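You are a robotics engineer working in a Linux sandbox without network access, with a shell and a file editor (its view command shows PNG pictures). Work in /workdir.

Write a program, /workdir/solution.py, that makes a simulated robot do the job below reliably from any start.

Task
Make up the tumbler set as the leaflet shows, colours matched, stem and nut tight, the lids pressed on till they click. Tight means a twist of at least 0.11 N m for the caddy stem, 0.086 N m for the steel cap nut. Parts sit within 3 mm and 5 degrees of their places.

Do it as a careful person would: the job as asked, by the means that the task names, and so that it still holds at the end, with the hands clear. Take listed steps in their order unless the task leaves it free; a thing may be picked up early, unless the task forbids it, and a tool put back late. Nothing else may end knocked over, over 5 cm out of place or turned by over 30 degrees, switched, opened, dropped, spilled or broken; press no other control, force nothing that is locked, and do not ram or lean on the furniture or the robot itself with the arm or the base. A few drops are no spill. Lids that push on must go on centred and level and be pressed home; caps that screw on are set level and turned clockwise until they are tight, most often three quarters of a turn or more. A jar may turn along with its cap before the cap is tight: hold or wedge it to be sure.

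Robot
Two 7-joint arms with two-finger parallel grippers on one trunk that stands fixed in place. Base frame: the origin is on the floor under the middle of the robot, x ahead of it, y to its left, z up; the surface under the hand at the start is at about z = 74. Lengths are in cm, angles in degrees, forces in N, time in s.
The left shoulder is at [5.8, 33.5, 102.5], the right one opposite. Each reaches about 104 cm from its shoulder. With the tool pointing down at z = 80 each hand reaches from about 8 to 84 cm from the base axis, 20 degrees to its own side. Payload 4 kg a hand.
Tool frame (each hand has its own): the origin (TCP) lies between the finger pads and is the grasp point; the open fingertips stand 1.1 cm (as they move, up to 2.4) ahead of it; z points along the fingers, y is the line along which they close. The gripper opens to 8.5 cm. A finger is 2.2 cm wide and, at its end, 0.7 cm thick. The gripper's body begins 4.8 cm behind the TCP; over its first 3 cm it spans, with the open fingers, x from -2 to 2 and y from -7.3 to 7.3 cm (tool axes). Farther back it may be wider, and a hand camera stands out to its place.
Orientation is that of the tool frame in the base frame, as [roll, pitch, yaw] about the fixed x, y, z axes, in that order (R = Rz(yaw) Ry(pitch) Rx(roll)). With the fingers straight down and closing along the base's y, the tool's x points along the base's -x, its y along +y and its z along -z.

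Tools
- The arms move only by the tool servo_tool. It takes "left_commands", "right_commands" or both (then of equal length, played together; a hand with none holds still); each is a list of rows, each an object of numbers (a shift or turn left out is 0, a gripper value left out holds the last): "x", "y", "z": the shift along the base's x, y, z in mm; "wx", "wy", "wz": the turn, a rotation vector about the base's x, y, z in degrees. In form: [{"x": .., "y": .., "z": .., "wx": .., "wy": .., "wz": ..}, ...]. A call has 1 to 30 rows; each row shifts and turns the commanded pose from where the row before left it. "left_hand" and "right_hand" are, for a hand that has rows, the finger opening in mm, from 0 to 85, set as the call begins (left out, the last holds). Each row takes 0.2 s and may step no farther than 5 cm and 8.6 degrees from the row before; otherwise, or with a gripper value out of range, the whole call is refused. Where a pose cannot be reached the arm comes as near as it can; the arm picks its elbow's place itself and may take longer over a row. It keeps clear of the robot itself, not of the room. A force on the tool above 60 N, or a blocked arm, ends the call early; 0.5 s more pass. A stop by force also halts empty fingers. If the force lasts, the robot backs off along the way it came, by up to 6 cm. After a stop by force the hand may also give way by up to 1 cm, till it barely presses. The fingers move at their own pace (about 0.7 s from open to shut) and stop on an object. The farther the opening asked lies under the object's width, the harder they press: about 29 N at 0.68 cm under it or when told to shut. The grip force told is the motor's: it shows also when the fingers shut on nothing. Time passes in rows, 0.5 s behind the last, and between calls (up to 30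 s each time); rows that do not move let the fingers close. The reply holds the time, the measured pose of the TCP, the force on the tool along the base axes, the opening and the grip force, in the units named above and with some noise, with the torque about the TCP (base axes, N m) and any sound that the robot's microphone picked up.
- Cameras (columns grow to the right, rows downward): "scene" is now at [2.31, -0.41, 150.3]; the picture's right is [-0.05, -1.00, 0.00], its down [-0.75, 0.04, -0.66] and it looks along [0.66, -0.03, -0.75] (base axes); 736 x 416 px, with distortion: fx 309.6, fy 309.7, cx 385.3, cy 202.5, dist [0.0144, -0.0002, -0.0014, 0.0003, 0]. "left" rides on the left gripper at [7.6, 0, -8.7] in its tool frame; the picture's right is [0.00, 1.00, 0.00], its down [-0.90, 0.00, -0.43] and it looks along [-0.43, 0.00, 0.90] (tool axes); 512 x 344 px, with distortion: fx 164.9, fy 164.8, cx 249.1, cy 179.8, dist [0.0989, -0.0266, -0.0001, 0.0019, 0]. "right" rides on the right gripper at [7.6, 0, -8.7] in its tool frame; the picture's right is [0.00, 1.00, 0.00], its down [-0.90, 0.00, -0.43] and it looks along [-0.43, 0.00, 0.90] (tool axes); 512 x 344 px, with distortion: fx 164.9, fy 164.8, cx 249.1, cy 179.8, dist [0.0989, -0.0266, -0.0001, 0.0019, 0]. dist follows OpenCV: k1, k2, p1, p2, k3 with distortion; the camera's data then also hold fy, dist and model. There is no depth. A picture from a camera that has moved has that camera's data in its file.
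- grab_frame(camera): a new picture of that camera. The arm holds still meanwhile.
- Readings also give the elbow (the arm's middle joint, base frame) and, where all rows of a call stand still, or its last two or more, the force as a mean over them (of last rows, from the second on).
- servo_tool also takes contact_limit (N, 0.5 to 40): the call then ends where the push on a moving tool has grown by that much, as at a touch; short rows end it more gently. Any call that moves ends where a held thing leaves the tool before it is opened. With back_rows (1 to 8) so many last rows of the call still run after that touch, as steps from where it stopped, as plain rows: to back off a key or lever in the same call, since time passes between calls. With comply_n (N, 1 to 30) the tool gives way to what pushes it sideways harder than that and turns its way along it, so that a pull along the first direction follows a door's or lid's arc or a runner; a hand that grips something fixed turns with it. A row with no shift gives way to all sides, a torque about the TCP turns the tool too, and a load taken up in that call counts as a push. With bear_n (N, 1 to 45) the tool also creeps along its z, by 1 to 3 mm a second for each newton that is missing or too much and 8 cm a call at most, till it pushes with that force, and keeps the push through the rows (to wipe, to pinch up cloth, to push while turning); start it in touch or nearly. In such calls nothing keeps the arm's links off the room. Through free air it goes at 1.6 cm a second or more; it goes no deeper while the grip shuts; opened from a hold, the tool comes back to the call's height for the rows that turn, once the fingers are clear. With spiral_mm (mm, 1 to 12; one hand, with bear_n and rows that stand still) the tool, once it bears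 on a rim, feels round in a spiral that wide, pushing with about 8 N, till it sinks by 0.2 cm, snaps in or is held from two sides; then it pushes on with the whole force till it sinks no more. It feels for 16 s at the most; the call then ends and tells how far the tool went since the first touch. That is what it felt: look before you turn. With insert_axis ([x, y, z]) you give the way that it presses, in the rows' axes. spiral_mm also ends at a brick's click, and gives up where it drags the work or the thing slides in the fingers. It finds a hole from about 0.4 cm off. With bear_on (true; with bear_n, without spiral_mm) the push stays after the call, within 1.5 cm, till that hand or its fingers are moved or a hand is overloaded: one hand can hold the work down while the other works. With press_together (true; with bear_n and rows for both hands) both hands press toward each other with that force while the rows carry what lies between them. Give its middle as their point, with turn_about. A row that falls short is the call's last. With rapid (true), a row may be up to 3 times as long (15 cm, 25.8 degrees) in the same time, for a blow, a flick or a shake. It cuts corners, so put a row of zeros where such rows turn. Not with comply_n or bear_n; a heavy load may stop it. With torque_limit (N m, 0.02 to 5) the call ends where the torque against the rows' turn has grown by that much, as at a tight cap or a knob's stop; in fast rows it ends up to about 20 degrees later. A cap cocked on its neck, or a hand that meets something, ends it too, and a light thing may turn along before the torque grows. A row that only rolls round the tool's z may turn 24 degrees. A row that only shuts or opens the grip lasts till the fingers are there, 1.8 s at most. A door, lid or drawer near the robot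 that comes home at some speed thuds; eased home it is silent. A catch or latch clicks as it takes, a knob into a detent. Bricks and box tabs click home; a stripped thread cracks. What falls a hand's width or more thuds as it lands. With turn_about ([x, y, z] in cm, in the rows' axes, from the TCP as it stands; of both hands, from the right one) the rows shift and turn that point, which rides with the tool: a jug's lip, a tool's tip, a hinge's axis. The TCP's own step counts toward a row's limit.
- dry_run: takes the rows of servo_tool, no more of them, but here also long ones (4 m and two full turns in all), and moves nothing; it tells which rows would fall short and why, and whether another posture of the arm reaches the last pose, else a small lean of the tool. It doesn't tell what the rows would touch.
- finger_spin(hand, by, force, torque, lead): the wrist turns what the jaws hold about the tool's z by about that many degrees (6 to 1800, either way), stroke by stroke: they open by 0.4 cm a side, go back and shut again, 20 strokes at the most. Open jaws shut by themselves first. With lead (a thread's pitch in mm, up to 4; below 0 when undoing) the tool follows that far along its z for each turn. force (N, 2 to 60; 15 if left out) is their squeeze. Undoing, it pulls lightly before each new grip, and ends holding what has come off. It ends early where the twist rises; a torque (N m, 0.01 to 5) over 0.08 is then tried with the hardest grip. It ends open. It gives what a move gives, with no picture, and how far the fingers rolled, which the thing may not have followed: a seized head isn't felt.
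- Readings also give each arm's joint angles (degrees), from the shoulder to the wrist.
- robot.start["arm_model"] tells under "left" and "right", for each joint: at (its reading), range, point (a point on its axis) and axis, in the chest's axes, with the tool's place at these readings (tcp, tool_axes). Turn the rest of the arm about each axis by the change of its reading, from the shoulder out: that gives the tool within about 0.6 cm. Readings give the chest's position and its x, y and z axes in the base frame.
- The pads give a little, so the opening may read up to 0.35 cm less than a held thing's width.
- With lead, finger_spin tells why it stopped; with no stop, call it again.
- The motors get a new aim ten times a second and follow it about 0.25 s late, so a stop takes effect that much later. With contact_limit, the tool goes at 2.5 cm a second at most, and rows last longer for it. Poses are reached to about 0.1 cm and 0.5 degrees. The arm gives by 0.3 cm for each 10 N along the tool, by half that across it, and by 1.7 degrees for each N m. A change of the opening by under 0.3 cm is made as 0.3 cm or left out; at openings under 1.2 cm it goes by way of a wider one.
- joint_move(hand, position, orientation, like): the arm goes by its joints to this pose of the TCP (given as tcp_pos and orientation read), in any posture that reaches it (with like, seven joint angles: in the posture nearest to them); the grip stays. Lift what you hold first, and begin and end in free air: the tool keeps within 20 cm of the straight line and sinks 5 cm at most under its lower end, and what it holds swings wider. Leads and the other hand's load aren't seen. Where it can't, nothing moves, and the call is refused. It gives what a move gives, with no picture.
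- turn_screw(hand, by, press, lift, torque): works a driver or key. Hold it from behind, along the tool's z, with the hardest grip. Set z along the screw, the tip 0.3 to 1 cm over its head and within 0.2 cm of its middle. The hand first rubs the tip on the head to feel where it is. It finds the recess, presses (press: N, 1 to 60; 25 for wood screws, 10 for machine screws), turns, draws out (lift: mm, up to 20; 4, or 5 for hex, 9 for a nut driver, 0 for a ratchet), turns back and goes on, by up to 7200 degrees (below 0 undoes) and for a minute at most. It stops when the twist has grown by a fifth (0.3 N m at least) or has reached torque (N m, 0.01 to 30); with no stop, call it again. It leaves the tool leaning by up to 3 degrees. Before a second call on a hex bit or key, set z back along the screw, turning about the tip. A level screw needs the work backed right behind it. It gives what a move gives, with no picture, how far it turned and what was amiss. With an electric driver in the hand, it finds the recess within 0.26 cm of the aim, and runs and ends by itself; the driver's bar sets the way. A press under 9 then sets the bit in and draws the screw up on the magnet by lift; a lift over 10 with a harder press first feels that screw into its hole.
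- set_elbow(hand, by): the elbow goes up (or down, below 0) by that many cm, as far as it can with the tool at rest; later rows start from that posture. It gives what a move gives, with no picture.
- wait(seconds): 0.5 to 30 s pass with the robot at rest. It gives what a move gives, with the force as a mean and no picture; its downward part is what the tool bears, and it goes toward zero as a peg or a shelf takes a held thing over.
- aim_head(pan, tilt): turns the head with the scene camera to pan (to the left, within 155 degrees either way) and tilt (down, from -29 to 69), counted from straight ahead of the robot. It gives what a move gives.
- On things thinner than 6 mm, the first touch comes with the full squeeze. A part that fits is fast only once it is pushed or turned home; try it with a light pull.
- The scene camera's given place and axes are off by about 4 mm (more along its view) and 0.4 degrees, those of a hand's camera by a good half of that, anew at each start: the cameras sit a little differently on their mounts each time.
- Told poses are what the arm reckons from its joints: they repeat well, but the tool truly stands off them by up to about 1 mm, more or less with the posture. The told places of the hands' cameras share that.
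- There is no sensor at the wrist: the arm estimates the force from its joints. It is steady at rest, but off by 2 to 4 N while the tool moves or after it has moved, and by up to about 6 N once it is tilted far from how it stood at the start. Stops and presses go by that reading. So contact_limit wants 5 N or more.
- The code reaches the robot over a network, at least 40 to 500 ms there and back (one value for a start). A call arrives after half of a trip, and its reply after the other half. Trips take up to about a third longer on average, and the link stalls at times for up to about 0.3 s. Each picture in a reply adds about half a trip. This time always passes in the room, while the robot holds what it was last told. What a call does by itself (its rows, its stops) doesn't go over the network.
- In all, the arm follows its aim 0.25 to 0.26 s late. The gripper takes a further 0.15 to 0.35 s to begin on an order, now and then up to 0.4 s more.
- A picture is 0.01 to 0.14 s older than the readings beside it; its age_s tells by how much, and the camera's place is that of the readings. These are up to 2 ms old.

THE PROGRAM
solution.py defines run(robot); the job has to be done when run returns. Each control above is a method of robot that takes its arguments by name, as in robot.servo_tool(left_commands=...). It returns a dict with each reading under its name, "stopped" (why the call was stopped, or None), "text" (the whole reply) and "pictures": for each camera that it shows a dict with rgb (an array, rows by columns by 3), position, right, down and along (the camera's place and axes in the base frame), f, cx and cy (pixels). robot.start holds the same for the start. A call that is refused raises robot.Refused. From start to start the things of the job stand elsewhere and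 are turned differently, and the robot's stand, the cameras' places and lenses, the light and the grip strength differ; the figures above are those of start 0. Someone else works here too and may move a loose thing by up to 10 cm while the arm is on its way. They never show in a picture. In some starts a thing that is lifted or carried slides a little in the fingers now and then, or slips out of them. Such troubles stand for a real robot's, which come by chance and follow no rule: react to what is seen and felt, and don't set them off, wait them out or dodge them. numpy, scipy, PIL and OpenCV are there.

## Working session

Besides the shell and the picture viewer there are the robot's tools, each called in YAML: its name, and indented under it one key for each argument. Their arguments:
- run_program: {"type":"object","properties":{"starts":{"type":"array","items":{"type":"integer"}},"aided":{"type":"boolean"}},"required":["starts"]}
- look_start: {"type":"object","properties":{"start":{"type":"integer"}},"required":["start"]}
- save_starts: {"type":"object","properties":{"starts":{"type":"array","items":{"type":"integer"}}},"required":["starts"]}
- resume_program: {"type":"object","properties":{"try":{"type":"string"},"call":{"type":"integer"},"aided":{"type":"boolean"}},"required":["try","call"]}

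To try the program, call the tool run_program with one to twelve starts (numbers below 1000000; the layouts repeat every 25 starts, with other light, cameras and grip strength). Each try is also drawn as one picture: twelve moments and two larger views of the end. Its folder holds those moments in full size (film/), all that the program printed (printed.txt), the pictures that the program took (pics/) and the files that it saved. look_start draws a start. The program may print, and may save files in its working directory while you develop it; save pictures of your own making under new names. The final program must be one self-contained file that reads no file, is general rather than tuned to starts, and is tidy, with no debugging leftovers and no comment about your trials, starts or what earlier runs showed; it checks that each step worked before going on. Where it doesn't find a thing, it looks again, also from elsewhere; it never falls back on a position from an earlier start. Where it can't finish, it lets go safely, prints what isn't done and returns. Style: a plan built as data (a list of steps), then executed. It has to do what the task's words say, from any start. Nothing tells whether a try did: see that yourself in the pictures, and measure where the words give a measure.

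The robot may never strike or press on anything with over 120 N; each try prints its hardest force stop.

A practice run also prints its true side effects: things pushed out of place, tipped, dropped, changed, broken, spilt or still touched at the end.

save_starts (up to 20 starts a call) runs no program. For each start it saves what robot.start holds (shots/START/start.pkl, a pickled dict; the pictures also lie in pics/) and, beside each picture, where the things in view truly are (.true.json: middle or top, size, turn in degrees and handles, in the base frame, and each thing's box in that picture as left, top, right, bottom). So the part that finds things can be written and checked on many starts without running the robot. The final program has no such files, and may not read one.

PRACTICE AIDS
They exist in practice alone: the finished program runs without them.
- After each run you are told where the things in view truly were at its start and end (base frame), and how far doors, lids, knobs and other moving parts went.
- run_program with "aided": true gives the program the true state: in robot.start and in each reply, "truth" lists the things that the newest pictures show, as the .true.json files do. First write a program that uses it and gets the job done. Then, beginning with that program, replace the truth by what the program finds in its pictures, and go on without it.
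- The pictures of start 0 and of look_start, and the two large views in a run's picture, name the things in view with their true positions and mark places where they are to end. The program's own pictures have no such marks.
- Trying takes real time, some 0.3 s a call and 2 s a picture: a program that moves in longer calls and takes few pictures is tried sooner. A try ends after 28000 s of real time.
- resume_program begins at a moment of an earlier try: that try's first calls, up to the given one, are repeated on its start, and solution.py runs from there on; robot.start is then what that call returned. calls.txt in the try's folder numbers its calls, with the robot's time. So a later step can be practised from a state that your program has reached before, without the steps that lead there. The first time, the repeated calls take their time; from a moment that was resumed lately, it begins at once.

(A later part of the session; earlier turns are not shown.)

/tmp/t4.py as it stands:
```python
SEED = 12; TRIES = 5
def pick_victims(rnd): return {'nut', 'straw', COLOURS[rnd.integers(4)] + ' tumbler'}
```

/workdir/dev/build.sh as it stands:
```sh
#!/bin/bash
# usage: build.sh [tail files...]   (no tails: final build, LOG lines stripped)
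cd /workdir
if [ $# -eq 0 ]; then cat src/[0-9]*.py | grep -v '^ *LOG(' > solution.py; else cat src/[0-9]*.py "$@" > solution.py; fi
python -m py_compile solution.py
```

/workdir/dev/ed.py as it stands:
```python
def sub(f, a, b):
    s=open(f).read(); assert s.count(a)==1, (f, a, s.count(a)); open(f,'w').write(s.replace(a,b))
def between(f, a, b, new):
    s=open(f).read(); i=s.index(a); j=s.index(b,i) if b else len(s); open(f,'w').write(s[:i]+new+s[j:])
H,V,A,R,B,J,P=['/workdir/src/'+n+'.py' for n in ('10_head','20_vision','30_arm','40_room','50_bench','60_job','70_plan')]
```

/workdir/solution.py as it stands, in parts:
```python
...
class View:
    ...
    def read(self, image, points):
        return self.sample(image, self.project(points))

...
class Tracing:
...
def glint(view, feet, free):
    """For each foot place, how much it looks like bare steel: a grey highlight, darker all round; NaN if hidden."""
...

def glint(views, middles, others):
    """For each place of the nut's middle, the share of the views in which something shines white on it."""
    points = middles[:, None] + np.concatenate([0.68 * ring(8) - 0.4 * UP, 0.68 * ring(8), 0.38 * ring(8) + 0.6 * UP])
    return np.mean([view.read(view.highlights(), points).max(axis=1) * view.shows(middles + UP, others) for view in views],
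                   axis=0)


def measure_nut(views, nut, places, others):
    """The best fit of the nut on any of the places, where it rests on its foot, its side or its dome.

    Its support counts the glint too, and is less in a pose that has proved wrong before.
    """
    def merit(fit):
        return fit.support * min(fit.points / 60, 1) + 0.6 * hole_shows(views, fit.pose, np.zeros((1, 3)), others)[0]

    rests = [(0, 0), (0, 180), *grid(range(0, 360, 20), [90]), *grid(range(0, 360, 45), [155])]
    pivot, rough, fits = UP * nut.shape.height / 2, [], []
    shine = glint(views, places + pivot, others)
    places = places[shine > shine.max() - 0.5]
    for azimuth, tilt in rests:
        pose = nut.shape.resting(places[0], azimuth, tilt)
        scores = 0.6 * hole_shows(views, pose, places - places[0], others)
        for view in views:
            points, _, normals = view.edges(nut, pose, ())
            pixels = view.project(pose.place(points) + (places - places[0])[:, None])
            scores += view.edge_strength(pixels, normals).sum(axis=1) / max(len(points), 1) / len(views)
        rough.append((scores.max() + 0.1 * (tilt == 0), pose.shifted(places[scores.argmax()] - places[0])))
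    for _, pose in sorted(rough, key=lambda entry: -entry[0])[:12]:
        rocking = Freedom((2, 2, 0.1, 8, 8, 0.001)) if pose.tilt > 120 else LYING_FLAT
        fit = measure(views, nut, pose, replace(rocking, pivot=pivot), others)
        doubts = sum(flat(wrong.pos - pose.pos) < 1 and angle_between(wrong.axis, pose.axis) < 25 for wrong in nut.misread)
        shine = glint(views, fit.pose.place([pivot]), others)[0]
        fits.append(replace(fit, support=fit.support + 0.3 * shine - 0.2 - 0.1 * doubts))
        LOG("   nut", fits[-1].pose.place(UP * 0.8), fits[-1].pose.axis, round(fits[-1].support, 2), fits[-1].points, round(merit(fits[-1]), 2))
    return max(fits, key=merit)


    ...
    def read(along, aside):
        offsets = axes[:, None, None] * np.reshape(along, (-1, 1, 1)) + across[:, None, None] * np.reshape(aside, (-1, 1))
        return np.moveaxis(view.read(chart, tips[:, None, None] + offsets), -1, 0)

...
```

run_program:
  starts: [8,9,10,12,13,15,16,17,20,22]
  aided: true

```text
start 8: the program crashed; ended at 64 s after 38 calls; force stops 0; side effects: none; picture: runs/045_start8/film.png
truly, at the start (base frame, cm): tumbler caddy middle [64.1, -6.8, 75.6], turned -103.0 degrees; teal silicone boot middle [60.8, 33.7, 75.9], turned -54.0 degrees; teal tumbler middle [68.4, 20.5, 79.3], turned -90.0 degrees; steel straw middle [75.1, -23.0, 81.7], turned -90.0 degrees; orange silicone boot middle [55.8, 24.5, 75.9], turned -157.0 degrees; orange tumbler middle [82.2, 20.6, 78.7], turned 140.0 degrees; steel straw middle [75.1, -28.2, 81.7], turned -90.0 degrees; green silicone boot middle [60.9, 17.5, 75.9], turned -90.0 degrees; green tumbler middle [68.8, 33.3, 79.3], turned -94.0 degrees; steel straw middle [75.1, -33.4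, 81.7], turned -90.0 degrees; purple silicone boot middle [53.4, 17.5, 75.9], turned -90.0 degrees; purple tumbler middle [76.1, 31.5, 79.3], turned -90.0 degrees; steel straw middle [75.1, -38.6, 81.7], turned -90.0 degrees; round caddy grip middle [61.1, -33.4, 75.5], turned 11.0 degrees; teal tumbler lid middle [68.2, -33.5, 75.4], turned -17.0 degrees; orange tumbler lid middle [71.0, -24.7, 75.4], turned 89.0 degrees
truly, at the end (base frame, cm): tumbler caddy middle [64.1, -6.8, 75.6], turned -103.0 degrees; teal silicone boot middle [60.8, 33.7, 75.9], turned -54.0 degrees; teal tumbler middle [68.4, 20.5, 79.3], turned -90.0 degrees; steel straw middle [75.1, -23.0, 81.7], turned -90.0 degrees; orange silicone boot middle [55.8, 24.5, 75.9], turned -157.0 degrees; orange tumbler middle [82.2, 20.6, 78.7], turned 140.0 degrees; steel straw middle [75.1, -28.2, 81.7], turned -90.0 degrees; green silicone boot middle [60.9, 17.5, 75.9], turned -90.0 degrees; green tumbler middle [68.8, 33.3, 79.3], turned -94.0 degrees; steel straw middle [75.1, -33.4, 81.7], turned -90.0 degrees; purple silicone boot middle [53.4, 17.5, 75.9], turned -90.0 degrees; purple tumbler middle [76.1, 31.5, 79.3], turned -90.0 degrees; steel straw middle [75.1, -38.6, 81.7], turned -90.0 degrees; round caddy grip middle [61.1, -33.4, 75.5], turned 11.0 degrees; teal tumbler lid middle [68.2, -33.5, 75.4], turned -17.0 degrees; orange tumbler lid middle [71.0, -24.7, 75.4], turned 89.0 degrees
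18 find the kit and draw the caddy near: the caddy's rings are not where they were seen
Traceback (most recent call last):
  File "solution.py", line 2730, in run
    VICTIMS.update(pick_victims(rnd)); play_steps(Job(robot), make_plan())
                                       ~~~~~~~~~~^^^^^^^^^^^^^^^^^^^^^^^^^
  File "solution.py", line 2721, in play_steps
    if not carry_out(job, step):
           ~~~~~~~~~^^^^^^^^^^^
  File "solution.py", line 2686, in carry_out
    return _carry_out(job, step)
  File "solution.py", line 2625, in carry_out
    step.action(job, *step.arguments)
    ~~~~~~~~~~~^^^^^^^^^^^^^^^^^^^^^^
  File "solution.py", line 1937, in get_bearings
    bench.part("nut").pose = bench.glinting(view)
                             ~~~~~~~~~~~~~~^^^^^^
  File "solution.py", line 1558, in glinting
    pose, score = spot(view, self.part("nut"), list(self.trays.values()), self.things())
                  ~~~~^^^^^^^^^^^^^^^^^^^^^^^^^^^^^^^^^^^^^^^^^^^^^^^^^^^^^^^^^^^^^^^^^^
  File "solution.py", line 767, in spot
    scores = likeness(view, part, feet, free) if len(feet) else np.array([np.nan])
             ~~~~~~~~^^^^^^^^^^^^^^^^^^^^^^^^
  File "solution.py", line 731, in likeness
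    return glint(view, feet, free)
  File "solution.py", line 919, in glint
    return np.mean([view.read(view.highlights(), points).max(axis=1) * view.shows(middles + UP, others) for view in views],
                                                                                                                    ^^^^^
TypeError: 'View' object is not iterable

start 9: the program crashed; ended at 40 s after 22 calls; force stops 0; side effects: none; picture: runs/045_start9/film.png
truly, at the start (base frame, cm): tumbler caddy middle [67.0, -1.5, 75.6], turned -88.0 degrees; teal silicone boot middle [60.4, 29.7, 75.9], turned -115.0 degrees; teal tumbler middle [70.4, 25.6, 79.3], turned 83.0 degrees; steel straw middle [74.1, -17.7, 81.7], turned -90.0 degrees; orange silicone boot middle [53.8, 39.6, 75.9], turned -144.0 degrees; orange tumbler middle [76.1, 25.5, 79.3], turned -90.0 degrees; steel straw middle [74.1, -22.9, 81.7], turned -90.0 degrees; green silicone boot middle [60.9, 22.5, 75.9], turned -90.0 degrees; green tumbler middle [66.0, 39.0, 79.3], turned 51.0 degrees; steel straw middle [74.1, -28.1, 81.7], turned -90.0 degrees; purple silicone boot middle [53.6, 18.9, 75.9], turned 41.0 degrees; purple tumbler middle [76.1, 36.5, 79.3], turned -90.0 degrees; steel straw middle [74.0, -33.3, 81.7], turned -90.0 degrees; round caddy grip middle [70.4, -46.0, 74.9], turned 16.0 degrees; teal tumbler lid middle [53.5, -44.9, 75.0], turned 145.0 degrees; orange tumbler lid middle [66.2, -17.8, 75.4], turned 92.0 degrees
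truly, at the end (base frame, cm): tumbler caddy middle [67.0, -1.5, 75.6], turned -88.0 degrees; teal silicone boot middle [60.4, 29.7, 75.9], turned -115.0 degrees; teal tumbler middle [70.4, 25.6, 79.3], turned 83.0 degrees; steel straw middle [74.1, -17.7, 81.7], turned -90.0 degrees; orange silicone boot middle [53.8, 39.6, 75.9], turned -144.0 degrees; orange tumbler middle [76.1, 25.5, 79.3], turned -90.0 degrees; steel straw middle [74.1, -22.9, 81.7], turned -90.0 degrees; green silicone boot middle [60.9, 22.5, 75.9], turned -90.0 degrees; green tumbler middle [66.0, 39.0, 79.3], turned 51.0 degrees; steel straw middle [74.1, -28.1, 81.7], turned -90.0 degrees; purple silicone boot middle [53.6, 18.9, 75.9], turned 41.0 degrees; purple tumbler middle [76.1, 36.5, 79.3], turned -90.0 degrees; steel straw middle [74.0, -33.3, 81.7], turned -90.0 degrees; round caddy grip middle [70.4, -46.0, 74.9], turned 16.0 degrees; teal tumbler lid middle [53.5, -44.9, 75.0], turned 145.0 degrees; orange tumbler lid middle [66.2, -17.8, 75.4], turned 92.0 degrees
Traceback (most recent call last):
  File "solution.py", line 2730, in run
    VICTIMS.update(pick_victims(rnd)); play_steps(Job(robot), make_plan())
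                                       ~~~~~~~~~~^^^^^^^^^^^^^^^^^^^^^^^^^
  File "solution.py", line 2721, in play_steps
    if not carry_out(job, step):
           ~~~~~~~~~^^^^^^^^^^^
  File "solution.py", line 2686, in carry_out
    return _carry_out(job, step)
  File "solution.py", line 2625, in carry_out
    step.action(job, *step.arguments)
    ~~~~~~~~~~~^^^^^^^^^^^^^^^^^^^^^^
  File "solution.py", line 1937, in get_bearings
    bench.part("nut").pose = bench.glinting(view)
                             ~~~~~~~~~~~~~~^^^^^^
  File "solution.py", line 1558, in glinting
    pose, score = spot(view, self.part("nut"), list(self.trays.values()), self.things())
                  ~~~~^^^^^^^^^^^^^^^^^^^^^^^^^^^^^^^^^^^^^^^^^^^^^^^^^^^^^^^^^^^^^^^^^^
  File "solution.py", line 767, in spot
    scores = likeness(view, part, feet, free) if len(feet) else np.array([np.nan])
             ~~~~~~~~^^^^^^^^^^^^^^^^^^^^^^^^
  File "solution.py", line 731, in likeness
    return glint(view, feet, free)
  File "solution.py", line 919, in glint
    return np.mean([view.read(view.highlights(), points).max(axis=1) * view.shows(middles + UP, others) for view in views],
                                                                                                                    ^^^^^
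TypeError: 'View' object is not iterable

start 10: the program crashed; ended at 35 s after 21 calls; force stops 0; side effects: none; picture: runs/045_start10/film.png
truly, at the start (base frame, cm): tumbler caddy middle [66.1, -1.1, 75.6], turned -93.0 degrees; teal silicone boot middle [61.3, 40.4, 75.9], turned -36.0 degrees; teal tumbler middle [68.4, 25.5, 79.3], turned -90.0 degrees; steel straw middle [75.1, -18.0, 81.7], turned -90.0 degrees; orange silicone boot middle [52.1, 33.6, 75.9], turned -19.0 degrees; orange tumbler middle [83.5, 25.7, 78.7], turned -106.0 degrees; steel straw middle [75.1, -23.2, 81.7], turned -90.0 degrees; green silicone boot middle [60.9, 22.5, 75.9], turned -90.0 degrees; green tumbler middle [59.7, 31.9, 79.3], turned -167.0 degrees; steel straw middle [75.1, -28.4, 81.7], turned -90.0 degrees; purple silicone boot middle [53.4, 22.5, 75.9], turned -90.0 degrees; purple tumbler middle [69.5, 40.0, 79.3], turned -56.0 degrees; steel straw middle [75.1, -33.6, 81.7], turned -90.0 degrees; round caddy grip middle [58.3, -26.2, 75.5], turned -177.0 degrees; teal tumbler lid middle [68.8, -19.9, 75.4], turned -34.0 degrees; orange tumbler lid middle [61.2, -19.5, 75.4], turned 114.0 degrees
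truly, at the end (base frame, cm): tumbler caddy middle [66.1, -1.1, 75.6], turned -93.0 degrees; teal silicone boot middle [61.3, 40.4, 75.9], turned -36.0 degrees; teal tumbler middle [68.4, 25.5, 79.3], turned -90.0 degrees; steel straw middle [75.1, -18.0, 81.7], turned -90.0 degrees; orange silicone boot middle [52.1, 33.6, 75.9], turned -19.0 degrees; orange tumbler middle [83.5, 25.7, 78.7], turned -106.0 degrees; steel straw middle [75.1, -23.2, 81.7], turned -90.0 degrees; green silicone boot middle [60.9, 22.5, 75.9], turned -90.0 degrees; green tumbler middle [59.7, 31.9, 79.3], turned -167.0 degrees; steel straw middle [75.1, -28.4, 81.7], turned -90.0 degrees; purple silicone boot middle [53.4, 22.5, 75.9], turned -90.0 degrees; purple tumbler middle [69.5, 40.0, 79.3], turned -56.0 degrees; steel straw middle [75.1, -33.6, 81.7], turned -90.0 degrees; round caddy grip middle [58.3, -26.2, 75.5], turned -177.0 degrees; teal tumbler lid middle [68.8, -19.9, 75.4], turned -34.0 degrees; orange tumbler lid middle [61.2, -19.5, 75.4], turned 114.0 degrees
Traceback (most recent call last):
  File "solution.py", line 2730, in run
    VICTIMS.update(pick_victims(rnd)); play_steps(Job(robot), make_plan())
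                                       ~~~~~~~~~~^^^^^^^^^^^^^^^^^^^^^^^^^
  File "solution.py", line 2721, in play_steps
    if not carry_out(job, step):
           ~~~~~~~~~^^^^^^^^^^^
  File "solution.py", line 2686, in carry_out
    return _carry_out(job, step)
  File "solution.py", line 2625, in carry_out
    step.action(job, *step.arguments)
    ~~~~~~~~~~~^^^^^^^^^^^^^^^^^^^^^^
  File "solution.py", line 1937, in get_bearings
    bench.part("nut").pose = bench.glinting(view)
                             ~~~~~~~~~~~~~~^^^^^^
  File "solution.py", line 1558, in glinting
    pose, score = spot(view, self.part("nut"), list(self.trays.values()), self.things())
                  ~~~~^^^^^^^^^^^^^^^^^^^^^^^^^^^^^^^^^^^^^^^^^^^^^^^^^^^^^^^^^^^^^^^^^^
  File "solution.py", line 767, in spot
    scores = likeness(view, part, feet, free) if len(feet) else np.array([np.nan])
             ~~~~~~~~^^^^^^^^^^^^^^^^^^^^^^^^
  File "solution.py", line 731, in likeness
    return glint(view, feet, free)
  File "solution.py", line 919, in glint
    return np.mean([view.read(view.highlights(), points).max(axis=1) * view.shows(middles + UP, others) for view in views],
                                                                                                                    ^^^^^
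TypeError: 'View' object is not iterable

start 12: the program crashed; ended at 36 s after 20 calls; force stops 0; side effects: none; picture: runs/045_start12/film.png
truly, at the start (base frame, cm): tumbler caddy middle [65.8, -0.6, 75.6], turned -87.0 degrees; teal silicone boot middle [60.9, 33.5, 75.9], turned -90.0 degrees; teal tumbler middle [68.4, 25.5, 79.3], turned -90.0 degrees; steel straw middle [75.1, -18.0, 81.7], turned -90.0 degrees; orange silicone boot middle [53.4, 33.5, 75.9], turned -90.0 degrees; orange tumbler middle [76.1, 25.5, 79.3], turned -90.0 degrees; steel straw middle [75.1, -23.2, 81.7], turned -90.0 degrees; green silicone boot middle [60.9, 22.5, 75.9], turned -90.0 degrees; green tumbler middle [68.5, 35.0, 79.3], turned -179.0 degrees; steel straw middle [75.1, -28.4, 81.7], turned -90.0 degrees; purple silicone boot middle [53.4, 22.5, 75.9], turned -90.0 degrees; purple tumbler middle [76.1, 36.5, 79.3], turned -90.0 degrees; steel straw middle [75.1, -33.6, 81.7], turned -90.0 degrees; round caddy grip middle [69.3, -46.0, 74.9], turned -90.0 degrees; teal tumbler lid middle [57.0, -28.7, 75.4], turned -104.0 degrees; orange tumbler lid middle [63.3, -17.8, 75.4], turned -75.0 degrees
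truly, at the end (base frame, cm): tumbler caddy middle [65.8, -0.6, 75.6], turned -87.0 degrees; teal silicone boot middle [60.9, 33.5, 75.9], turned -90.0 degrees; teal tumbler middle [68.4, 25.5, 79.3], turned -90.0 degrees; steel straw middle [75.1, -18.0, 81.7], turned -90.0 degrees; orange silicone boot middle [53.4, 33.5, 75.9], turned -90.0 degrees; orange tumbler middle [76.1, 25.5, 79.3], turned -90.0 degrees; steel straw middle [75.1, -23.2, 81.7], turned -90.0 degrees; green silicone boot middle [60.9, 22.5, 75.9], turned -90.0 degrees; green tumbler middle [68.5, 35.0, 79.3], turned -179.0 degrees; steel straw middle [75.1, -28.4, 81.7], turned -90.0 degrees; purple silicone boot middle [53.4, 22.5, 75.9], turned -90.0 degrees; purple tumbler middle [76.1, 36.5, 79.3], turned -90.0 degrees; steel straw middle [75.1, -33.6, 81.7], turned -90.0 degrees; round caddy grip middle [69.3, -46.0, 74.9], turned -90.0 degrees; teal tumbler lid middle [57.0, -28.7, 75.4], turned -104.0 degrees; orange tumbler lid middle [63.3, -17.8, 75.4], turned -75.0 degrees
Traceback (most recent call last):
  File "solution.py", line 2730, in run
    VICTIMS.update(pick_victims(rnd)); play_steps(Job(robot), make_plan())
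                                       ~~~~~~~~~~^^^^^^^^^^^^^^^^^^^^^^^^^
  File "solution.py", line 2721, in play_steps
    if not carry_out(job, step):
           ~~~~~~~~~^^^^^^^^^^^
  File "solution.py", line 2686, in carry_out
    return _carry_out(job, step)
  File "solution.py", line 2625, in carry_out
    step.action(job, *step.arguments)
    ~~~~~~~~~~~^^^^^^^^^^^^^^^^^^^^^^
  File "solution.py", line 1937, in get_bearings
    bench.part("nut").pose = bench.glinting(view)
                             ~~~~~~~~~~~~~~^^^^^^
  File "solution.py", line 1558, in glinting
    pose, score = spot(view, self.part("nut"), list(self.trays.values()), self.things())
                  ~~~~^^^^^^^^^^^^^^^^^^^^^^^^^^^^^^^^^^^^^^^^^^^^^^^^^^^^^^^^^^^^^^^^^^
  File "solution.py", line 767, in spot
    scores = likeness(view, part, feet, free) if len(feet) else np.array([np.nan])
             ~~~~~~~~^^^^^^^^^^^^^^^^^^^^^^^^
  File "solution.py", line 731, in likeness
    return glint(view, feet, free)
  File "solution.py", line 919, in glint
    return np.mean([view.read(view.highlights(), points).max(axis=1) * view.shows(middles + UP, others) for view in views],
                                                                                                                    ^^^^^
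TypeError: 'View' object is not iterable

start 13: the program crashed; ended at 36 s after 20 calls; force stops 0; side effects: none; picture: runs/045_start13/film.png
truly, at the start (base frame, cm): tumbler caddy middle [67.6, 0.0, 75.6], turned -90.0 degrees; teal silicone boot middle [60.9, 33.5, 75.9], turned -90.0 degrees; teal tumbler middle [68.4, 25.5, 79.3], turned -90.0 degrees; steel straw middle [76.2, -16.8, 81.7], turned -96.0 degrees; orange silicone boot middle [52.4, 32.2, 75.9], turned -85.0 degrees; orange tumbler middle [76.1, 25.5, 79.3], turned -90.0 degrees; steel straw middle [75.7, -22.0, 81.7], turned -96.0 degrees; green silicone boot middle [60.9, 22.5, 75.9], turned -90.0 degrees; green tumbler middle [68.4, 36.5, 79.3], turned -90.0 degrees; steel straw middle [75.2, -27.2, 81.7], turned -96.0 degrees; purple silicone boot middle [53.4, 22.5, 75.9], turned -90.0 degrees; purple tumbler middle [74.9, 38.2, 79.3], turned -52.0 degrees; steel straw middle [74.7, -32.3, 81.7], turned -96.0 degrees; round caddy grip middle [60.6, -30.8, 75.5], turned -43.0 degrees; teal tumbler lid middle [69.3, -23.7, 75.4], turned 143.0 degrees; orange tumbler lid middle [68.8, -15.2, 75.4], turned 135.0 degrees
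truly, at the end (base frame, cm): tumbler caddy middle [67.6, 0.0, 75.6], turned -90.0 degrees; teal silicone boot middle [60.9, 33.5, 75.9], turned -90.0 degrees; teal tumbler middle [68.4, 25.5, 79.3], turned -90.0 degrees; steel straw middle [76.2, -16.8, 81.7], turned -96.0 degrees; orange silicone boot middle [52.4, 32.2, 75.9], turned -85.0 degrees; orange tumbler middle [76.1, 25.5, 79.3], turned -90.0 degrees; steel straw middle [75.7, -22.0, 81.7], turned -96.0 degrees; green silicone boot middle [60.9, 22.5, 75.9], turned -90.0 degrees; green tumbler middle [68.4, 36.5, 79.3], turned -90.0 degrees; steel straw middle [75.2, -27.2, 81.7], turned -96.0 degrees; purple silicone boot middle [53.4, 22.5, 75.9], turned -90.0 degrees; purple tumbler middle [74.9, 38.2, 79.3], turned -52.0 degrees; steel straw middle [74.7, -32.3, 81.7], turned -96.0 degrees; round caddy grip middle [60.6, -30.8, 75.5], turned -43.0 degrees; teal tumbler lid middle [69.3, -23.7, 75.4], turned 143.0 degrees; orange tumbler lid middle [68.8, -15.2, 75.4], turned 135.0 degrees
Traceback (most recent call last):
  File "solution.py", line 2730, in run
    VICTIMS.update(pick_victims(rnd)); play_steps(Job(robot), make_plan())
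                                       ~~~~~~~~~~^^^^^^^^^^^^^^^^^^^^^^^^^
  File "solution.py", line 2721, in play_steps
    if not carry_out(job, step):
           ~~~~~~~~~^^^^^^^^^^^
  File "solution.py", line 2686, in carry_out
    return _carry_out(job, step)
  File "solution.py", line 2625, in carry_out
    step.action(job, *step.arguments)
    ~~~~~~~~~~~^^^^^^^^^^^^^^^^^^^^^^
  File "solution.py", line 1937, in get_bearings
    bench.part("nut").pose = bench.glinting(view)
                             ~~~~~~~~~~~~~~^^^^^^
  File "solution.py", line 1558, in glinting
    pose, score = spot(view, self.part("nut"), list(self.trays.values()), self.things())
                  ~~~~^^^^^^^^^^^^^^^^^^^^^^^^^^^^^^^^^^^^^^^^^^^^^^^^^^^^^^^^^^^^^^^^^^
  File "solution.py", line 767, in spot
    scores = likeness(view, part, feet, free) if len(feet) else np.array([np.nan])
             ~~~~~~~~^^^^^^^^^^^^^^^^^^^^^^^^
  File "solution.py", line 731, in likeness
    return glint(view, feet, free)
  File "solution.py", line 919, in glint
    return np.mean([view.read(view.highlights(), points).max(axis=1) * view.shows(middles + UP, others) for view in views],
                                                                                                                    ^^^^^
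TypeError: 'View' object is not iterable

start 15: the program crashed; ended at 36 s after 19 calls; force stops 0; side effects: none; picture: runs/045_start15/film.png
truly, at the start (base frame, cm): tumbler caddy middle [64.7, 2.2, 75.6], turned -88.0 degrees; teal silicone boot middle [60.9, 38.5, 75.9], turned -90.0 degrees; teal tumbler middle [69.9, 30.1, 79.3], turned -102.0 degrees; steel straw middle [75.1, -13.0, 81.7], turned -90.0 degrees; orange silicone boot middle [52.4, 34.6, 75.9], turned 177.0 degrees; orange tumbler middle [76.1, 30.5, 79.3], turned -90.0 degrees; steel straw middle [75.1, -18.2, 81.7], turned -90.0 degrees; green silicone boot middle [60.9, 27.5, 75.9], turned -90.0 degrees; green tumbler middle [68.7, 36.8, 79.3], turned -122.0 degrees; steel straw middle [75.1, -23.4, 81.7], turned -90.0 degrees; purple silicone boot middle [53.4, 27.5, 75.9], turned -90.0 degrees; purple tumbler middle [76.3, 44.9, 79.3], turned 125.0 degrees; steel straw middle [75.1, -28.6, 81.7], turned -90.0 degrees; round caddy grip middle [68.9, -27.6, 75.5], turned -63.0 degrees; teal tumbler lid middle [51.8, -40.3, 75.0], turned 142.0 degrees; orange tumbler lid middle [68.1, -13.1, 75.4], turned -48.0 degrees
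truly, at the end (base frame, cm): tumbler caddy middle [64.7, 2.2, 75.6], turned -88.0 degrees; teal silicone boot middle [60.9, 38.5, 75.9], turned -90.0 degrees; teal tumbler middle [69.9, 30.1, 79.3], turned -102.0 degrees; steel straw middle [75.1, -13.0, 81.7], turned -90.0 degrees; orange silicone boot middle [52.4, 34.6, 75.9], turned 177.0 degrees; orange tumbler middle [76.1, 30.5, 79.3], turned -90.0 degrees; steel straw middle [75.1, -18.2, 81.7], turned -90.0 degrees; green silicone boot middle [60.9, 27.5, 75.9], turned -90.0 degrees; green tumbler middle [68.7, 36.8, 79.3], turned -122.0 degrees; steel straw middle [75.1, -23.4, 81.7], turned -90.0 degrees; purple silicone boot middle [53.4, 27.5, 75.9], turned -90.0 degrees; purple tumbler middle [76.3, 44.9, 79.3], turned 125.0 degrees; steel straw middle [75.1, -28.6, 81.7], turned -90.0 degrees; round caddy grip middle [68.9, -27.6, 75.5], turned -63.0 degrees; teal tumbler lid middle [51.8, -40.3, 75.0], turned 142.0 degrees; orange tumbler lid middle [68.1, -13.1, 75.4], turned -48.0 degrees
Traceback (most recent call last):
  File "solution.py", line 2730, in run
    VICTIMS.update(pick_victims(rnd)); play_steps(Job(robot), make_plan())
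                                       ~~~~~~~~~~^^^^^^^^^^^^^^^^^^^^^^^^^
  File "solution.py", line 2721, in play_steps
    if not carry_out(job, step):
           ~~~~~~~~~^^^^^^^^^^^
  File "solution.py", line 2686, in carry_out
    return _carry_out(job, step)
  File "solution.py", line 2625, in carry_out
    step.action(job, *step.arguments)
    ~~~~~~~~~~~^^^^^^^^^^^^^^^^^^^^^^
  File "solution.py", line 1937, in get_bearings
    bench.part("nut").pose = bench.glinting(view)
                             ~~~~~~~~~~~~~~^^^^^^
  File "solution.py", line 1558, in glinting
    pose, score = spot(view, self.part("nut"), list(self.trays.values()), self.things())
                  ~~~~^^^^^^^^^^^^^^^^^^^^^^^^^^^^^^^^^^^^^^^^^^^^^^^^^^^^^^^^^^^^^^^^^^
  File "solution.py", line 767, in spot
    scores = likeness(view, part, feet, free) if len(feet) else np.array([np.nan])
             ~~~~~~~~^^^^^^^^^^^^^^^^^^^^^^^^
  File "solution.py", line 731, in likeness
    return glint(view, feet, free)
  File "solution.py", line 919, in glint
    return np.mean([view.read(view.highlights(), points).max(axis=1) * view.shows(middles + UP, others) for view in views],
                                                                                                                    ^^^^^
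TypeError: 'View' object is not iterable

start 16: the program crashed; ended at 40 s after 22 calls; force stops 0; side effects: none; picture: runs/045_start16/film.png
truly, at the start (base frame, cm): tumbler caddy middle [67.6, -5.0, 75.6], turned -90.0 degrees; teal silicone boot middle [61.6, 35.0, 75.9], turned -86.0 degrees; teal tumbler middle [68.4, 20.5, 79.3], turned -90.0 degrees; steel straw middle [76.5, -22.4, 81.7], turned -93.0 degrees; orange silicone boot middle [53.5, 34.7, 75.9], turned 78.0 degrees; orange tumbler middle [76.1, 20.5, 79.3], turned -90.0 degrees; steel straw middle [76.2, -27.6, 81.7], turned -93.0 degrees; green silicone boot middle [60.9, 17.5, 75.9], turned -90.0 degrees; green tumbler middle [54.4, 26.4, 79.3], turned -57.0 degrees; steel straw middle [75.9, -32.8, 81.7], turned -93.0 degrees; purple silicone boot middle [53.3, 13.1, 75.9], turned 49.0 degrees; purple tumbler middle [74.4, 30.1, 79.3], turned -104.0 degrees; steel straw middle [75.6, -38.0, 81.7], turned -93.0 degrees; round caddy grip middle [70.1, -50.8, 74.9], turned -180.0 degrees; teal tumbler lid middle [60.5, -35.9, 75.4], turned 174.0 degrees; orange tumbler lid middle [64.5, -22.8, 75.4], turned -162.0 degrees
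truly, at the end (base frame, cm): tumbler caddy middle [67.6, -5.0, 75.6], turned -90.0 degrees; teal silicone boot middle [61.6, 35.0, 75.9], turned -86.0 degrees; teal tumbler middle [68.4, 20.5, 79.3], turned -90.0 degrees; steel straw middle [76.5, -22.4, 81.7], turned -93.0 degrees; orange silicone boot middle [53.5, 34.7, 75.9], turned 78.0 degrees; orange tumbler middle [76.1, 20.5, 79.3], turned -90.0 degrees; steel straw middle [76.2, -27.6, 81.7], turned -93.0 degrees; green silicone boot middle [60.9, 17.5, 75.9], turned -90.0 degrees; green tumbler middle [54.4, 26.4, 79.3], turned -57.0 degrees; steel straw middle [75.9, -32.8, 81.7], turned -93.0 degrees; purple silicone boot middle [53.3, 13.1, 75.9], turned 49.0 degrees; purple tumbler middle [74.4, 30.1, 79.3], turned -104.0 degrees; steel straw middle [75.6, -38.0, 81.7], turned -93.0 degrees; round caddy grip middle [70.1, -50.8, 74.9], turned -180.0 degrees; teal tumbler lid middle [60.5, -35.9, 75.4], turned 174.0 degrees; orange tumbler lid middle [64.5, -22.8, 75.4], turned -162.0 degrees
Traceback (most recent call last):
  File "solution.py", line 2730, in run
    VICTIMS.update(pick_victims(rnd)); play_steps(Job(robot), make_plan())
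                                       ~~~~~~~~~~^^^^^^^^^^^^^^^^^^^^^^^^^
  File "solution.py", line 2721, in play_steps
    if not carry_out(job, step):
           ~~~~~~~~~^^^^^^^^^^^
  File "solution.py", line 2686, in carry_out
    return _carry_out(job, step)
  File "solution.py", line 2625, in carry_out
    step.action(job, *step.arguments)
    ~~~~~~~~~~~^^^^^^^^^^^^^^^^^^^^^^
  File "solution.py", line 1937, in get_bearings
    bench.part("nut").pose = bench.glinting(view)
                             ~~~~~~~~~~~~~~^^^^^^
  File "solution.py", line 1558, in glinting
    pose, score = spot(view, self.part("nut"), list(self.trays.values()), self.things())
                  ~~~~^^^^^^^^^^^^^^^^^^^^^^^^^^^^^^^^^^^^^^^^^^^^^^^^^^^^^^^^^^^^^^^^^^
  File "solution.py", line 767, in spot
    scores = likeness(view, part, feet, free) if len(feet) else np.array([np.nan])
             ~~~~~~~~^^^^^^^^^^^^^^^^^^^^^^^^
  File "solution.py", line 731, in likeness
    return glint(view, feet, free)
  File "solution.py", line 919, in glint
    return np.mean([view.read(view.highlights(), points).max(axis=1) * view.shows(middles + UP, others) for view in views],
                                                                                                                    ^^^^^
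TypeError: 'View' object is not iterable

start 17: the program crashed; ended at 36 s after 22 calls; force stops 0; side effects: none; picture: runs/045_start17/film.png
truly, at the start (base frame, cm): tumbler caddy middle [65.5, -8.4, 75.6], turned -85.0 degrees; teal silicone boot middle [60.9, 33.6, 75.9], turned 11.0 degrees; teal tumbler middle [68.4, 20.5, 79.3], turned -90.0 degrees; steel straw middle [75.1, -23.0, 81.7], turned -90.0 degrees; orange silicone boot middle [52.3, 30.2, 75.9], turned -5.0 degrees; orange tumbler middle [76.1, 20.5, 79.3], turned -90.0 degrees; steel straw middle [75.1, -28.2, 81.7], turned -90.0 degrees; green silicone boot middle [60.9, 17.5, 75.9], turned -90.0 degrees; green tumbler middle [68.6, 28.5, 79.3], turned 25.0 degrees; steel straw middle [75.1, -33.4, 81.7], turned -90.0 degrees; purple silicone boot middle [52.1, 16.2, 75.9], turned -90.0 degrees; purple tumbler middle [76.1, 31.5, 79.3], turned -90.0 degrees; steel straw middle [75.1, -38.6, 81.7], turned -90.0 degrees; round caddy grip middle [64.1, -26.1, 75.5], turned 173.0 degrees; teal tumbler lid middle [64.5, -51.0, 74.8], turned -9.0 degrees; orange tumbler lid middle [57.9, -22.6, 75.4], turned -172.0 degrees
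truly, at the end (base frame, cm): tumbler caddy middle [65.5, -8.4, 75.6], turned -85.0 degrees; teal silicone boot middle [60.9, 33.6, 75.9], turned 11.0 degrees; teal tumbler middle [68.4, 20.5, 79.3], turned -90.0 degrees; steel straw middle [75.1, -23.0, 81.7], turned -90.0 degrees; orange silicone boot middle [52.3, 30.2, 75.9], turned -5.0 degrees; orange tumbler middle [76.1, 20.5, 79.3], turned -90.0 degrees; steel straw middle [75.1, -28.2, 81.7], turned -90.0 degrees; green silicone boot middle [60.9, 17.5, 75.9], turned -90.0 degrees; green tumbler middle [68.6, 28.5, 79.3], turned 25.0 degrees; steel straw middle [75.1, -33.4, 81.7], turned -90.0 degrees; purple silicone boot middle [52.1, 16.2, 75.9], turned -90.0 degrees; purple tumbler middle [76.1, 31.5, 79.3], turned -90.0 degrees; steel straw middle [75.1, -38.6, 81.7], turned -90.0 degrees; round caddy grip middle [64.1, -26.1, 75.5], turned 173.0 degrees; teal tumbler lid middle [64.5, -51.0, 74.8], turned -9.0 degrees; orange tumbler lid middle [57.9, -22.6, 75.4], turned -172.0 degrees
Traceback (most recent call last):
  File "solution.py", line 2730, in run
    VICTIMS.update(pick_victims(rnd)); play_steps(Job(robot), make_plan())
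                                       ~~~~~~~~~~^^^^^^^^^^^^^^^^^^^^^^^^^
  File "solution.py", line 2721, in play_steps
    if not carry_out(job, step):
           ~~~~~~~~~^^^^^^^^^^^
  File "solution.py", line 2686, in carry_out
    return _carry_out(job, step)
  File "solution.py", line 2625, in carry_out
    step.action(job, *step.arguments)
    ~~~~~~~~~~~^^^^^^^^^^^^^^^^^^^^^^
  File "solution.py", line 1937, in get_bearings
    bench.part("nut").pose = bench.glinting(view)
                             ~~~~~~~~~~~~~~^^^^^^
  File "solution.py", line 1558, in glinting
    pose, score = spot(view, self.part("nut"), list(self.trays.values()), self.things())
                  ~~~~^^^^^^^^^^^^^^^^^^^^^^^^^^^^^^^^^^^^^^^^^^^^^^^^^^^^^^^^^^^^^^^^^^
  File "solution.py", line 767, in spot
    scores = likeness(view, part, feet, free) if len(feet) else np.array([np.nan])
             ~~~~~~~~^^^^^^^^^^^^^^^^^^^^^^^^
  File "solution.py", line 731, in likeness
    return glint(view, feet, free)
  File "solution.py", line 919, in glint
    return np.mean([view.read(view.highlights(), points).max(axis=1) * view.shows(middles + UP, others) for view in views],
                                                                                                                    ^^^^^
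TypeError: 'View' object is not iterable

start 20: the program crashed; ended at 45 s after 22 calls; force stops 0; side effects: none; picture: runs/045_start20/film.png
truly, at the start (base frame, cm): tumbler caddy middle [67.1, -6.6, 75.6], turned -90.0 degrees; teal silicone boot middle [60.9, 28.5, 75.9], turned -90.0 degrees; teal tumbler middle [68.4, 20.5, 79.3], turned -90.0 degrees; steel straw middle [73.9, -21.9, 81.7], turned -94.0 degrees; orange silicone boot middle [53.4, 28.5, 75.9], turned -90.0 degrees; orange tumbler middle [76.1, 20.5, 79.3], turned -90.0 degrees; steel straw middle [73.5, -27.1, 81.7], turned -94.0 degrees; green silicone boot middle [61.6, 19.9, 75.9], turned -66.0 degrees; green tumbler middle [69.8, 29.5, 79.3], turned -144.0 degrees; steel straw middle [73.2, -32.3, 81.7], turned -94.0 degrees; purple silicone boot middle [53.4, 17.5, 75.9], turned -90.0 degrees; purple tumbler middle [77.3, 34.6, 79.3], turned 60.0 degrees; steel straw middle [72.9, -37.5, 81.7], turned -94.0 degrees; round caddy grip middle [57.0, -37.1, 75.5], turned 14.0 degrees; teal tumbler lid middle [51.2, -27.1, 75.4], turned 174.0 degrees; orange tumbler lid middle [61.2, -21.0, 75.4], turned 43.0 degrees
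truly, at the end (base frame, cm): tumbler caddy middle [67.1, -6.6, 75.6], turned -90.0 degrees; teal silicone boot middle [60.9, 28.5, 75.9], turned -90.0 degrees; teal tumbler middle [68.4, 20.5, 79.3], turned -90.0 degrees; steel straw middle [73.9, -21.9, 81.7], turned -94.0 degrees; orange silicone boot middle [53.4, 28.5, 75.9], turned -90.0 degrees; orange tumbler middle [76.1, 20.5, 79.3], turned -90.0 degrees; steel straw middle [73.5, -27.1, 81.7], turned -94.0 degrees; green silicone boot middle [61.6, 19.9, 75.9], turned -66.0 degrees; green tumbler middle [69.8, 29.5, 79.3], turned -144.0 degrees; steel straw middle [73.2, -32.3, 81.7], turned -94.0 degrees; purple silicone boot middle [53.4, 17.5, 75.9], turned -90.0 degrees; purple tumbler middle [77.3, 34.6, 79.3], turned 60.0 degrees; steel straw middle [72.9, -37.5, 81.7], turned -94.0 degrees; round caddy grip middle [57.0, -37.1, 75.5], turned 14.0 degrees; teal tumbler lid middle [51.2, -27.1, 75.4], turned 174.0 degrees; orange tumbler lid middle [61.2, -21.0, 75.4], turned 43.0 degrees
Traceback (most recent call last):
  File "solution.py", line 2730, in run
    VICTIMS.update(pick_victims(rnd)); play_steps(Job(robot), make_plan())
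                                       ~~~~~~~~~~^^^^^^^^^^^^^^^^^^^^^^^^^
  File "solution.py", line 2721, in play_steps
    if not carry_out(job, step):
           ~~~~~~~~~^^^^^^^^^^^
  File "solution.py", line 2686, in carry_out
    return _carry_out(job, step)
  File "solution.py", line 2625, in carry_out
    step.action(job, *step.arguments)
    ~~~~~~~~~~~^^^^^^^^^^^^^^^^^^^^^^
  File "solution.py", line 1937, in get_bearings
    bench.part("nut").pose = bench.glinting(view)
                             ~~~~~~~~~~~~~~^^^^^^
  File "solution.py", line 1558, in glinting
    pose, score = spot(view, self.part("nut"), list(self.trays.values()), self.things())
                  ~~~~^^^^^^^^^^^^^^^^^^^^^^^^^^^^^^^^^^^^^^^^^^^^^^^^^^^^^^^^^^^^^^^^^^
  File "solution.py", line 767, in spot
    scores = likeness(view, part, feet, free) if len(feet) else np.array([np.nan])
             ~~~~~~~~^^^^^^^^^^^^^^^^^^^^^^^^
  File "solution.py", line 731, in likeness
    return glint(view, feet, free)
  File "solution.py", line 919, in glint
    return np.mean([view.read(view.highlights(), points).max(axis=1) * view.shows(middles + UP, others) for view in views],
                                                                                                                    ^^^^^
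TypeError: 'View' object is not iterable

start 22: the program crashed; ended at 41 s after 22 calls; force stops 0; side effects: none; picture: runs/045_start22/film.png
truly, at the start (base frame, cm): tumbler caddy middle [67.6, -10.0, 75.6], turned -90.0 degrees; teal silicone boot middle [60.9, 23.5, 75.9], turned -90.0 degrees; teal tumbler middle [68.4, 15.5, 79.3], turned -90.0 degrees; steel straw middle [74.3, -25.1, 81.7], turned -87.0 degrees; orange silicone boot middle [53.4, 23.5, 75.9], turned -90.0 degrees; orange tumbler middle [76.1, 15.5, 79.3], turned -90.0 degrees; steel straw middle [74.6, -30.3, 81.7], turned -87.0 degrees; green silicone boot middle [61.9, 15.8, 75.9], turned 159.0 degrees; green tumbler middle [68.3, 28.8, 79.3], turned 21.0 degrees; steel straw middle [74.8, -35.5, 81.7], turned -87.0 degrees; purple silicone boot middle [53.4, 12.5, 75.9], turned -90.0 degrees; purple tumbler middle [77.2, 29.4, 79.3], turned -172.0 degrees; steel straw middle [75.0, -40.7, 81.7], turned -87.0 degrees; round caddy grip middle [66.0, -45.1, 75.5], turned -7.0 degrees; teal tumbler lid middle [65.4, -37.1, 75.4], turned -155.0 degrees; orange tumbler lid middle [69.6, -24.2, 75.4], turned -156.0 degrees
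truly, at the end (base frame, cm): tumbler caddy middle [67.6, -10.0, 75.6], turned -90.0 degrees; teal silicone boot middle [60.9, 23.5, 75.9], turned -90.0 degrees; teal tumbler middle [68.4, 15.5, 79.3], turned -90.0 degrees; steel straw middle [74.3, -25.1, 81.7], turned -87.0 degrees; orange silicone boot middle [53.4, 23.5, 75.9], turned -90.0 degrees; orange tumbler middle [76.1, 15.5, 79.3], turned -90.0 degrees; steel straw middle [74.6, -30.3, 81.7], turned -87.0 degrees; green silicone boot middle [61.9, 15.8, 75.9], turned 159.0 degrees; green tumbler middle [68.3, 28.8, 79.3], turned 21.0 degrees; steel straw middle [74.8, -35.5, 81.7], turned -87.0 degrees; purple silicone boot middle [53.4, 12.5, 75.9], turned -90.0 degrees; purple tumbler middle [77.2, 29.4, 79.3], turned -172.0 degrees; steel straw middle [75.0, -40.7, 81.7], turned -87.0 degrees; round caddy grip middle [66.0, -45.1, 75.5], turned -7.0 degrees; teal tumbler lid middle [65.4, -37.1, 75.4], turned -155.0 degrees; orange tumbler lid middle [69.6, -24.2, 75.4], turned -156.0 degrees
Traceback (most recent call last):
  File "solution.py", line 2730, in run
    VICTIMS.update(pick_victims(rnd)); play_steps(Job(robot), make_plan())
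                                       ~~~~~~~~~~^^^^^^^^^^^^^^^^^^^^^^^^^
  File "solution.py", line 2721, in play_steps
    if not carry_out(job, step):
           ~~~~~~~~~^^^^^^^^^^^
  File "solution.py", line 2686, in carry_out
    return _carry_out(job, step)
  File "solution.py", line 2625, in carry_out
    step.action(job, *step.arguments)
    ~~~~~~~~~~~^^^^^^^^^^^^^^^^^^^^^^
  File "solution.py", line 1937, in get_bearings
    bench.part("nut").pose = bench.glinting(view)
                             ~~~~~~~~~~~~~~^^^^^^
  File "solution.py", line 1558, in glinting
    pose, score = spot(view, self.part("nut"), list(self.trays.values()), self.things())
                  ~~~~^^^^^^^^^^^^^^^^^^^^^^^^^^^^^^^^^^^^^^^^^^^^^^^^^^^^^^^^^^^^^^^^^^
  File "solution.py", line 767, in spot
    scores = likeness(view, part, feet, free) if len(feet) else np.array([np.nan])
             ~~~~~~~~^^^^^^^^^^^^^^^^^^^^^^^^
  File "solution.py", line 731, in likeness
    return glint(view, feet, free)
  File "solution.py", line 919, in glint
    return np.mean([view.read(view.highlights(), points).max(axis=1) * view.shows(middles + UP, others) for view in views],
                                                                                                                    ^^^^^
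TypeError: 'View' object is not iterable
```

```bash
cd /workdir; export OMP_NUM_THREADS=1; python - <<'E'
exec(open('dev/ed.py').read())
sub(V,'def glint(views, middles, others)','def shines(views, middles, others)')
sub(V,'shine = glint(views, places','shine = shines(views, places')
sub(V,'shine = glint(views, fit','shine = shines(views, fit')
E
cat >> dev/build.sh <<'E'
cat src/[0-9]*.py | grep -oE '^(def|class) \w+' | sort | uniq -d | sed 's/^/DUPLICATE /'
python -m pyflakes solution.py 2>/dev/null | head
E
bash dev/build.sh dev/tail_run.py dev/e_slip2.py /tmp/t4.py; rm -rf dev/src_045 runs/045_*; cp -r src dev/src_046; cat dev/plan_all.sh; python -c "import pyflakes"
```

```text
cd /workdir; export OMP_NUM_THREADS=1 OPENBLAS_NUM_THREADS=1
(timeout 560 python dev/t_plan.py 4 2 1 3 5 6 > /tmp/a.txt 2>&1 &  timeout 560 python dev/t_plan.py 7 8 9 10 11 12 > /tmp/b.txt 2>&1; wait); cat /tmp/a.txt /tmp/b.txt | cut -c1-700Traceback (most recent call last):
  File "<string>", line 1, in <module>
    import pyflakes
ModuleNotFoundError: No module named 'pyflakes'
```

```bash
cd /workdir; export OMP_NUM_THREADS=1; cat dev/t_plan.py | head -50; timeout 550 bash dev/plan_all.sh 2>&1 | tail -30 | cut -c1-200
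```

```text
import sys; sys.path.insert(0,'/workdir/dev')
from fake import *
import lib
def look(arm):
    if arm.load: arm.load.pose=arm.pose@arm.hold
Arm.look=look
class J(Job):
    def check_caddy(s,arm): pass
    def sight_before_taking(s,arm,part): s.f.gripw=FITTINGS[part.kind].diameter; return True
    def measure_load(s,*a,**k): return Fit(None,1,100)
    def measure_fitted(s,*a): return True
    def lower(s,arm,seated): arm.glide(seated); return True
    def let_go(s,arm,foot,width=None):
        p=arm.load; s.log+=f' {p.colour[0]}{p.kind[0]}:{arm.side[0]}{arm.stance.lean:.0f}/{arm.stance.azimuth%360:.0f}'; Job.let_go(s,arm,foot)
    def put_down(s,*a): s.log+=' *'; Job.put_down(s,*a)
Bench.caddy_sighted=lambda *a:True; Bench.knocked_out=lambda *a:False
st=Fake.servo_tool
def servo(s,**k):
    if k.get('contact_limit')==5:
        for h in s.C:
            if h+'_commands' in k: k[h+'_commands']=k[h+'_commands'][:-3]
    for h in s.C:
        if k.get(h+'_hand')==0: k[h+'_hand']=10*s.gripw
    r=st(s,**k); r['text']='snap'; r.update({h+'_grasp_force':0 for h in s.C}); return r
Fake.servo_tool=servo
import copy; rt=Room.route; T=[]; ALL=[]
def route(*a):
    t=time.process_time(); r=rt(*a); T.append((round(time.process_time()-t,1),r and len(r))); ALL.append(copy.deepcopy((a,r))); return r
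Room.route=route
for n in map(int,[a for a in sys.argv[1:] if a!='-v']):
    VERBOSE[0]='-v' in sys.argv; T.clear()
    t0=time.time(); f=Fake(n); f.scene=pic(f'/workdir/runs/005_start{n}/x_scene.pkl'); job=J(f); job.f=f; job.log=''; job.survey(); b=job.bench
    b.part('nut').pose=spot(handview(f'/workdir/runs/005_start{n}/x_r0.pkl'),b.part('nut'),list(b.trays.values()),b.things())[0]
    try:
        for arm in job.arms[::-1]:
            inward = unit((arm.chain.shoulder - b.caddy.pose.pos) * [1, 1, 0])
            for height, swing, lean in CALIBRATION_VIEWS:
                job.go(arm, [Stance(b.caddy.pose.pos + back * inward + UP * height, 180 + arm.chain.outward * swing, lean) for back in (2, 5, 8, 11)])
            if arm.side=='right': job.draw_caddy_near(arm)
        for step in make_plan()[1:]:
            if step.action is Job.screw_down: continue
            try: step.action(job,*step.arguments)
            except Trouble as e:
                job.log+=f' [{step.aim}: {e}]'
                if step.action is Job.fit:
                    part=job.part_for(step.arguments[0],(step.arguments+(None,))[1]); part.pose=Pose(job.seat(part.kind,(step.arguments+(None,))[1])); b.caddy.parts.append(part)
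                for a in job.arms: a.load=None
    except Trouble as e: job.log+=f' [{e}]'
    print(n,job.log,f'calls {f.calls} clock {f.clock:.0f} cpu {time.time()-t0:.0f} routes {len(T)} {sum(t for t,_ in T):.0f}s', 'failed',sum(not t[1] for t in T),flush=True); dump(ALL,f'/tmp/routes{n}.pkl'); ALL.clear()
4  ws:r8/170 bg:r0/190 sn:r0/140 pb:l24/50 gb:r24/280 ob:l24/200 tb:l24/160 pt:l18/60 * gt:l-0/170 gt:r18/300 ot:l18/210 tt:l18/150 pl:l22/60 gl:r8/310 ol:r15/230 tl:r8/130 ss:r-10/40 ss:r20/280 ss:r2
Traceback (most recent call last):
  File "/workdir/dev/t_plan.py", line 42, in <module>
    try: step.action(job,*step.arguments)
         ~~~~~~~~~~~^^^^^^^^^^^^^^^^^^^^^
  File "<string>", line 2444, in fit
  File "<string>", line 2282, in fetch
  File "<string>", line 2062, in find
  File "<string>", line 1630, in note_moves
  File "<string>", line 1615, in spot_near
  File "<string>", line 754, in spot
AttributeError: 'NoneType' object has no attribute 'unexplained'
7  ws:r15/220 bg:r-0/160 sn:r0/170 pb:r24/100 gb:r24/280 ob:l24/180 tb:l24/170 pt:l26/80 gt:r26/270 ot:l18/210 tt:l18/140 pl:r8/50 gl:r8/310 ol:r15/180 tl:r8/130 ss:r10/210 ss:r20/290 ss:r20/200 ss:r2
8  ws:r15/180 bg:r0/180 sn:r0/180 pb:l24/70 gb:r24/270 ob:r24/230 tb:l24/160 pt:l18/70 * gt:l0/150 gt:r18/320 ot:l26/170 tt:l18/140 pl:r8/70 gl:r8/300 ol:r15/220 tl:r8/120 ss:r10/200 ss:r20/270 ss:r20
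Traceback (most recent call last):
  File "/workdir/dev/t_plan.py", line 42, in <module>
    try: step.action(job,*step.arguments)
         ~~~~~~~~~~~^^^^^^^^^^^^^^^^^^^^^
  File "<string>", line 2444, in fit
  File "<string>", line 2282, in fetch
  File "<string>", line 2062, in find
  File "<string>", line 1630, in note_moves
  File "<string>", line 1615, in spot_near
  File "<string>", line 754, in spot
AttributeError: 'NoneType' object has no attribute 'unexplained'
```

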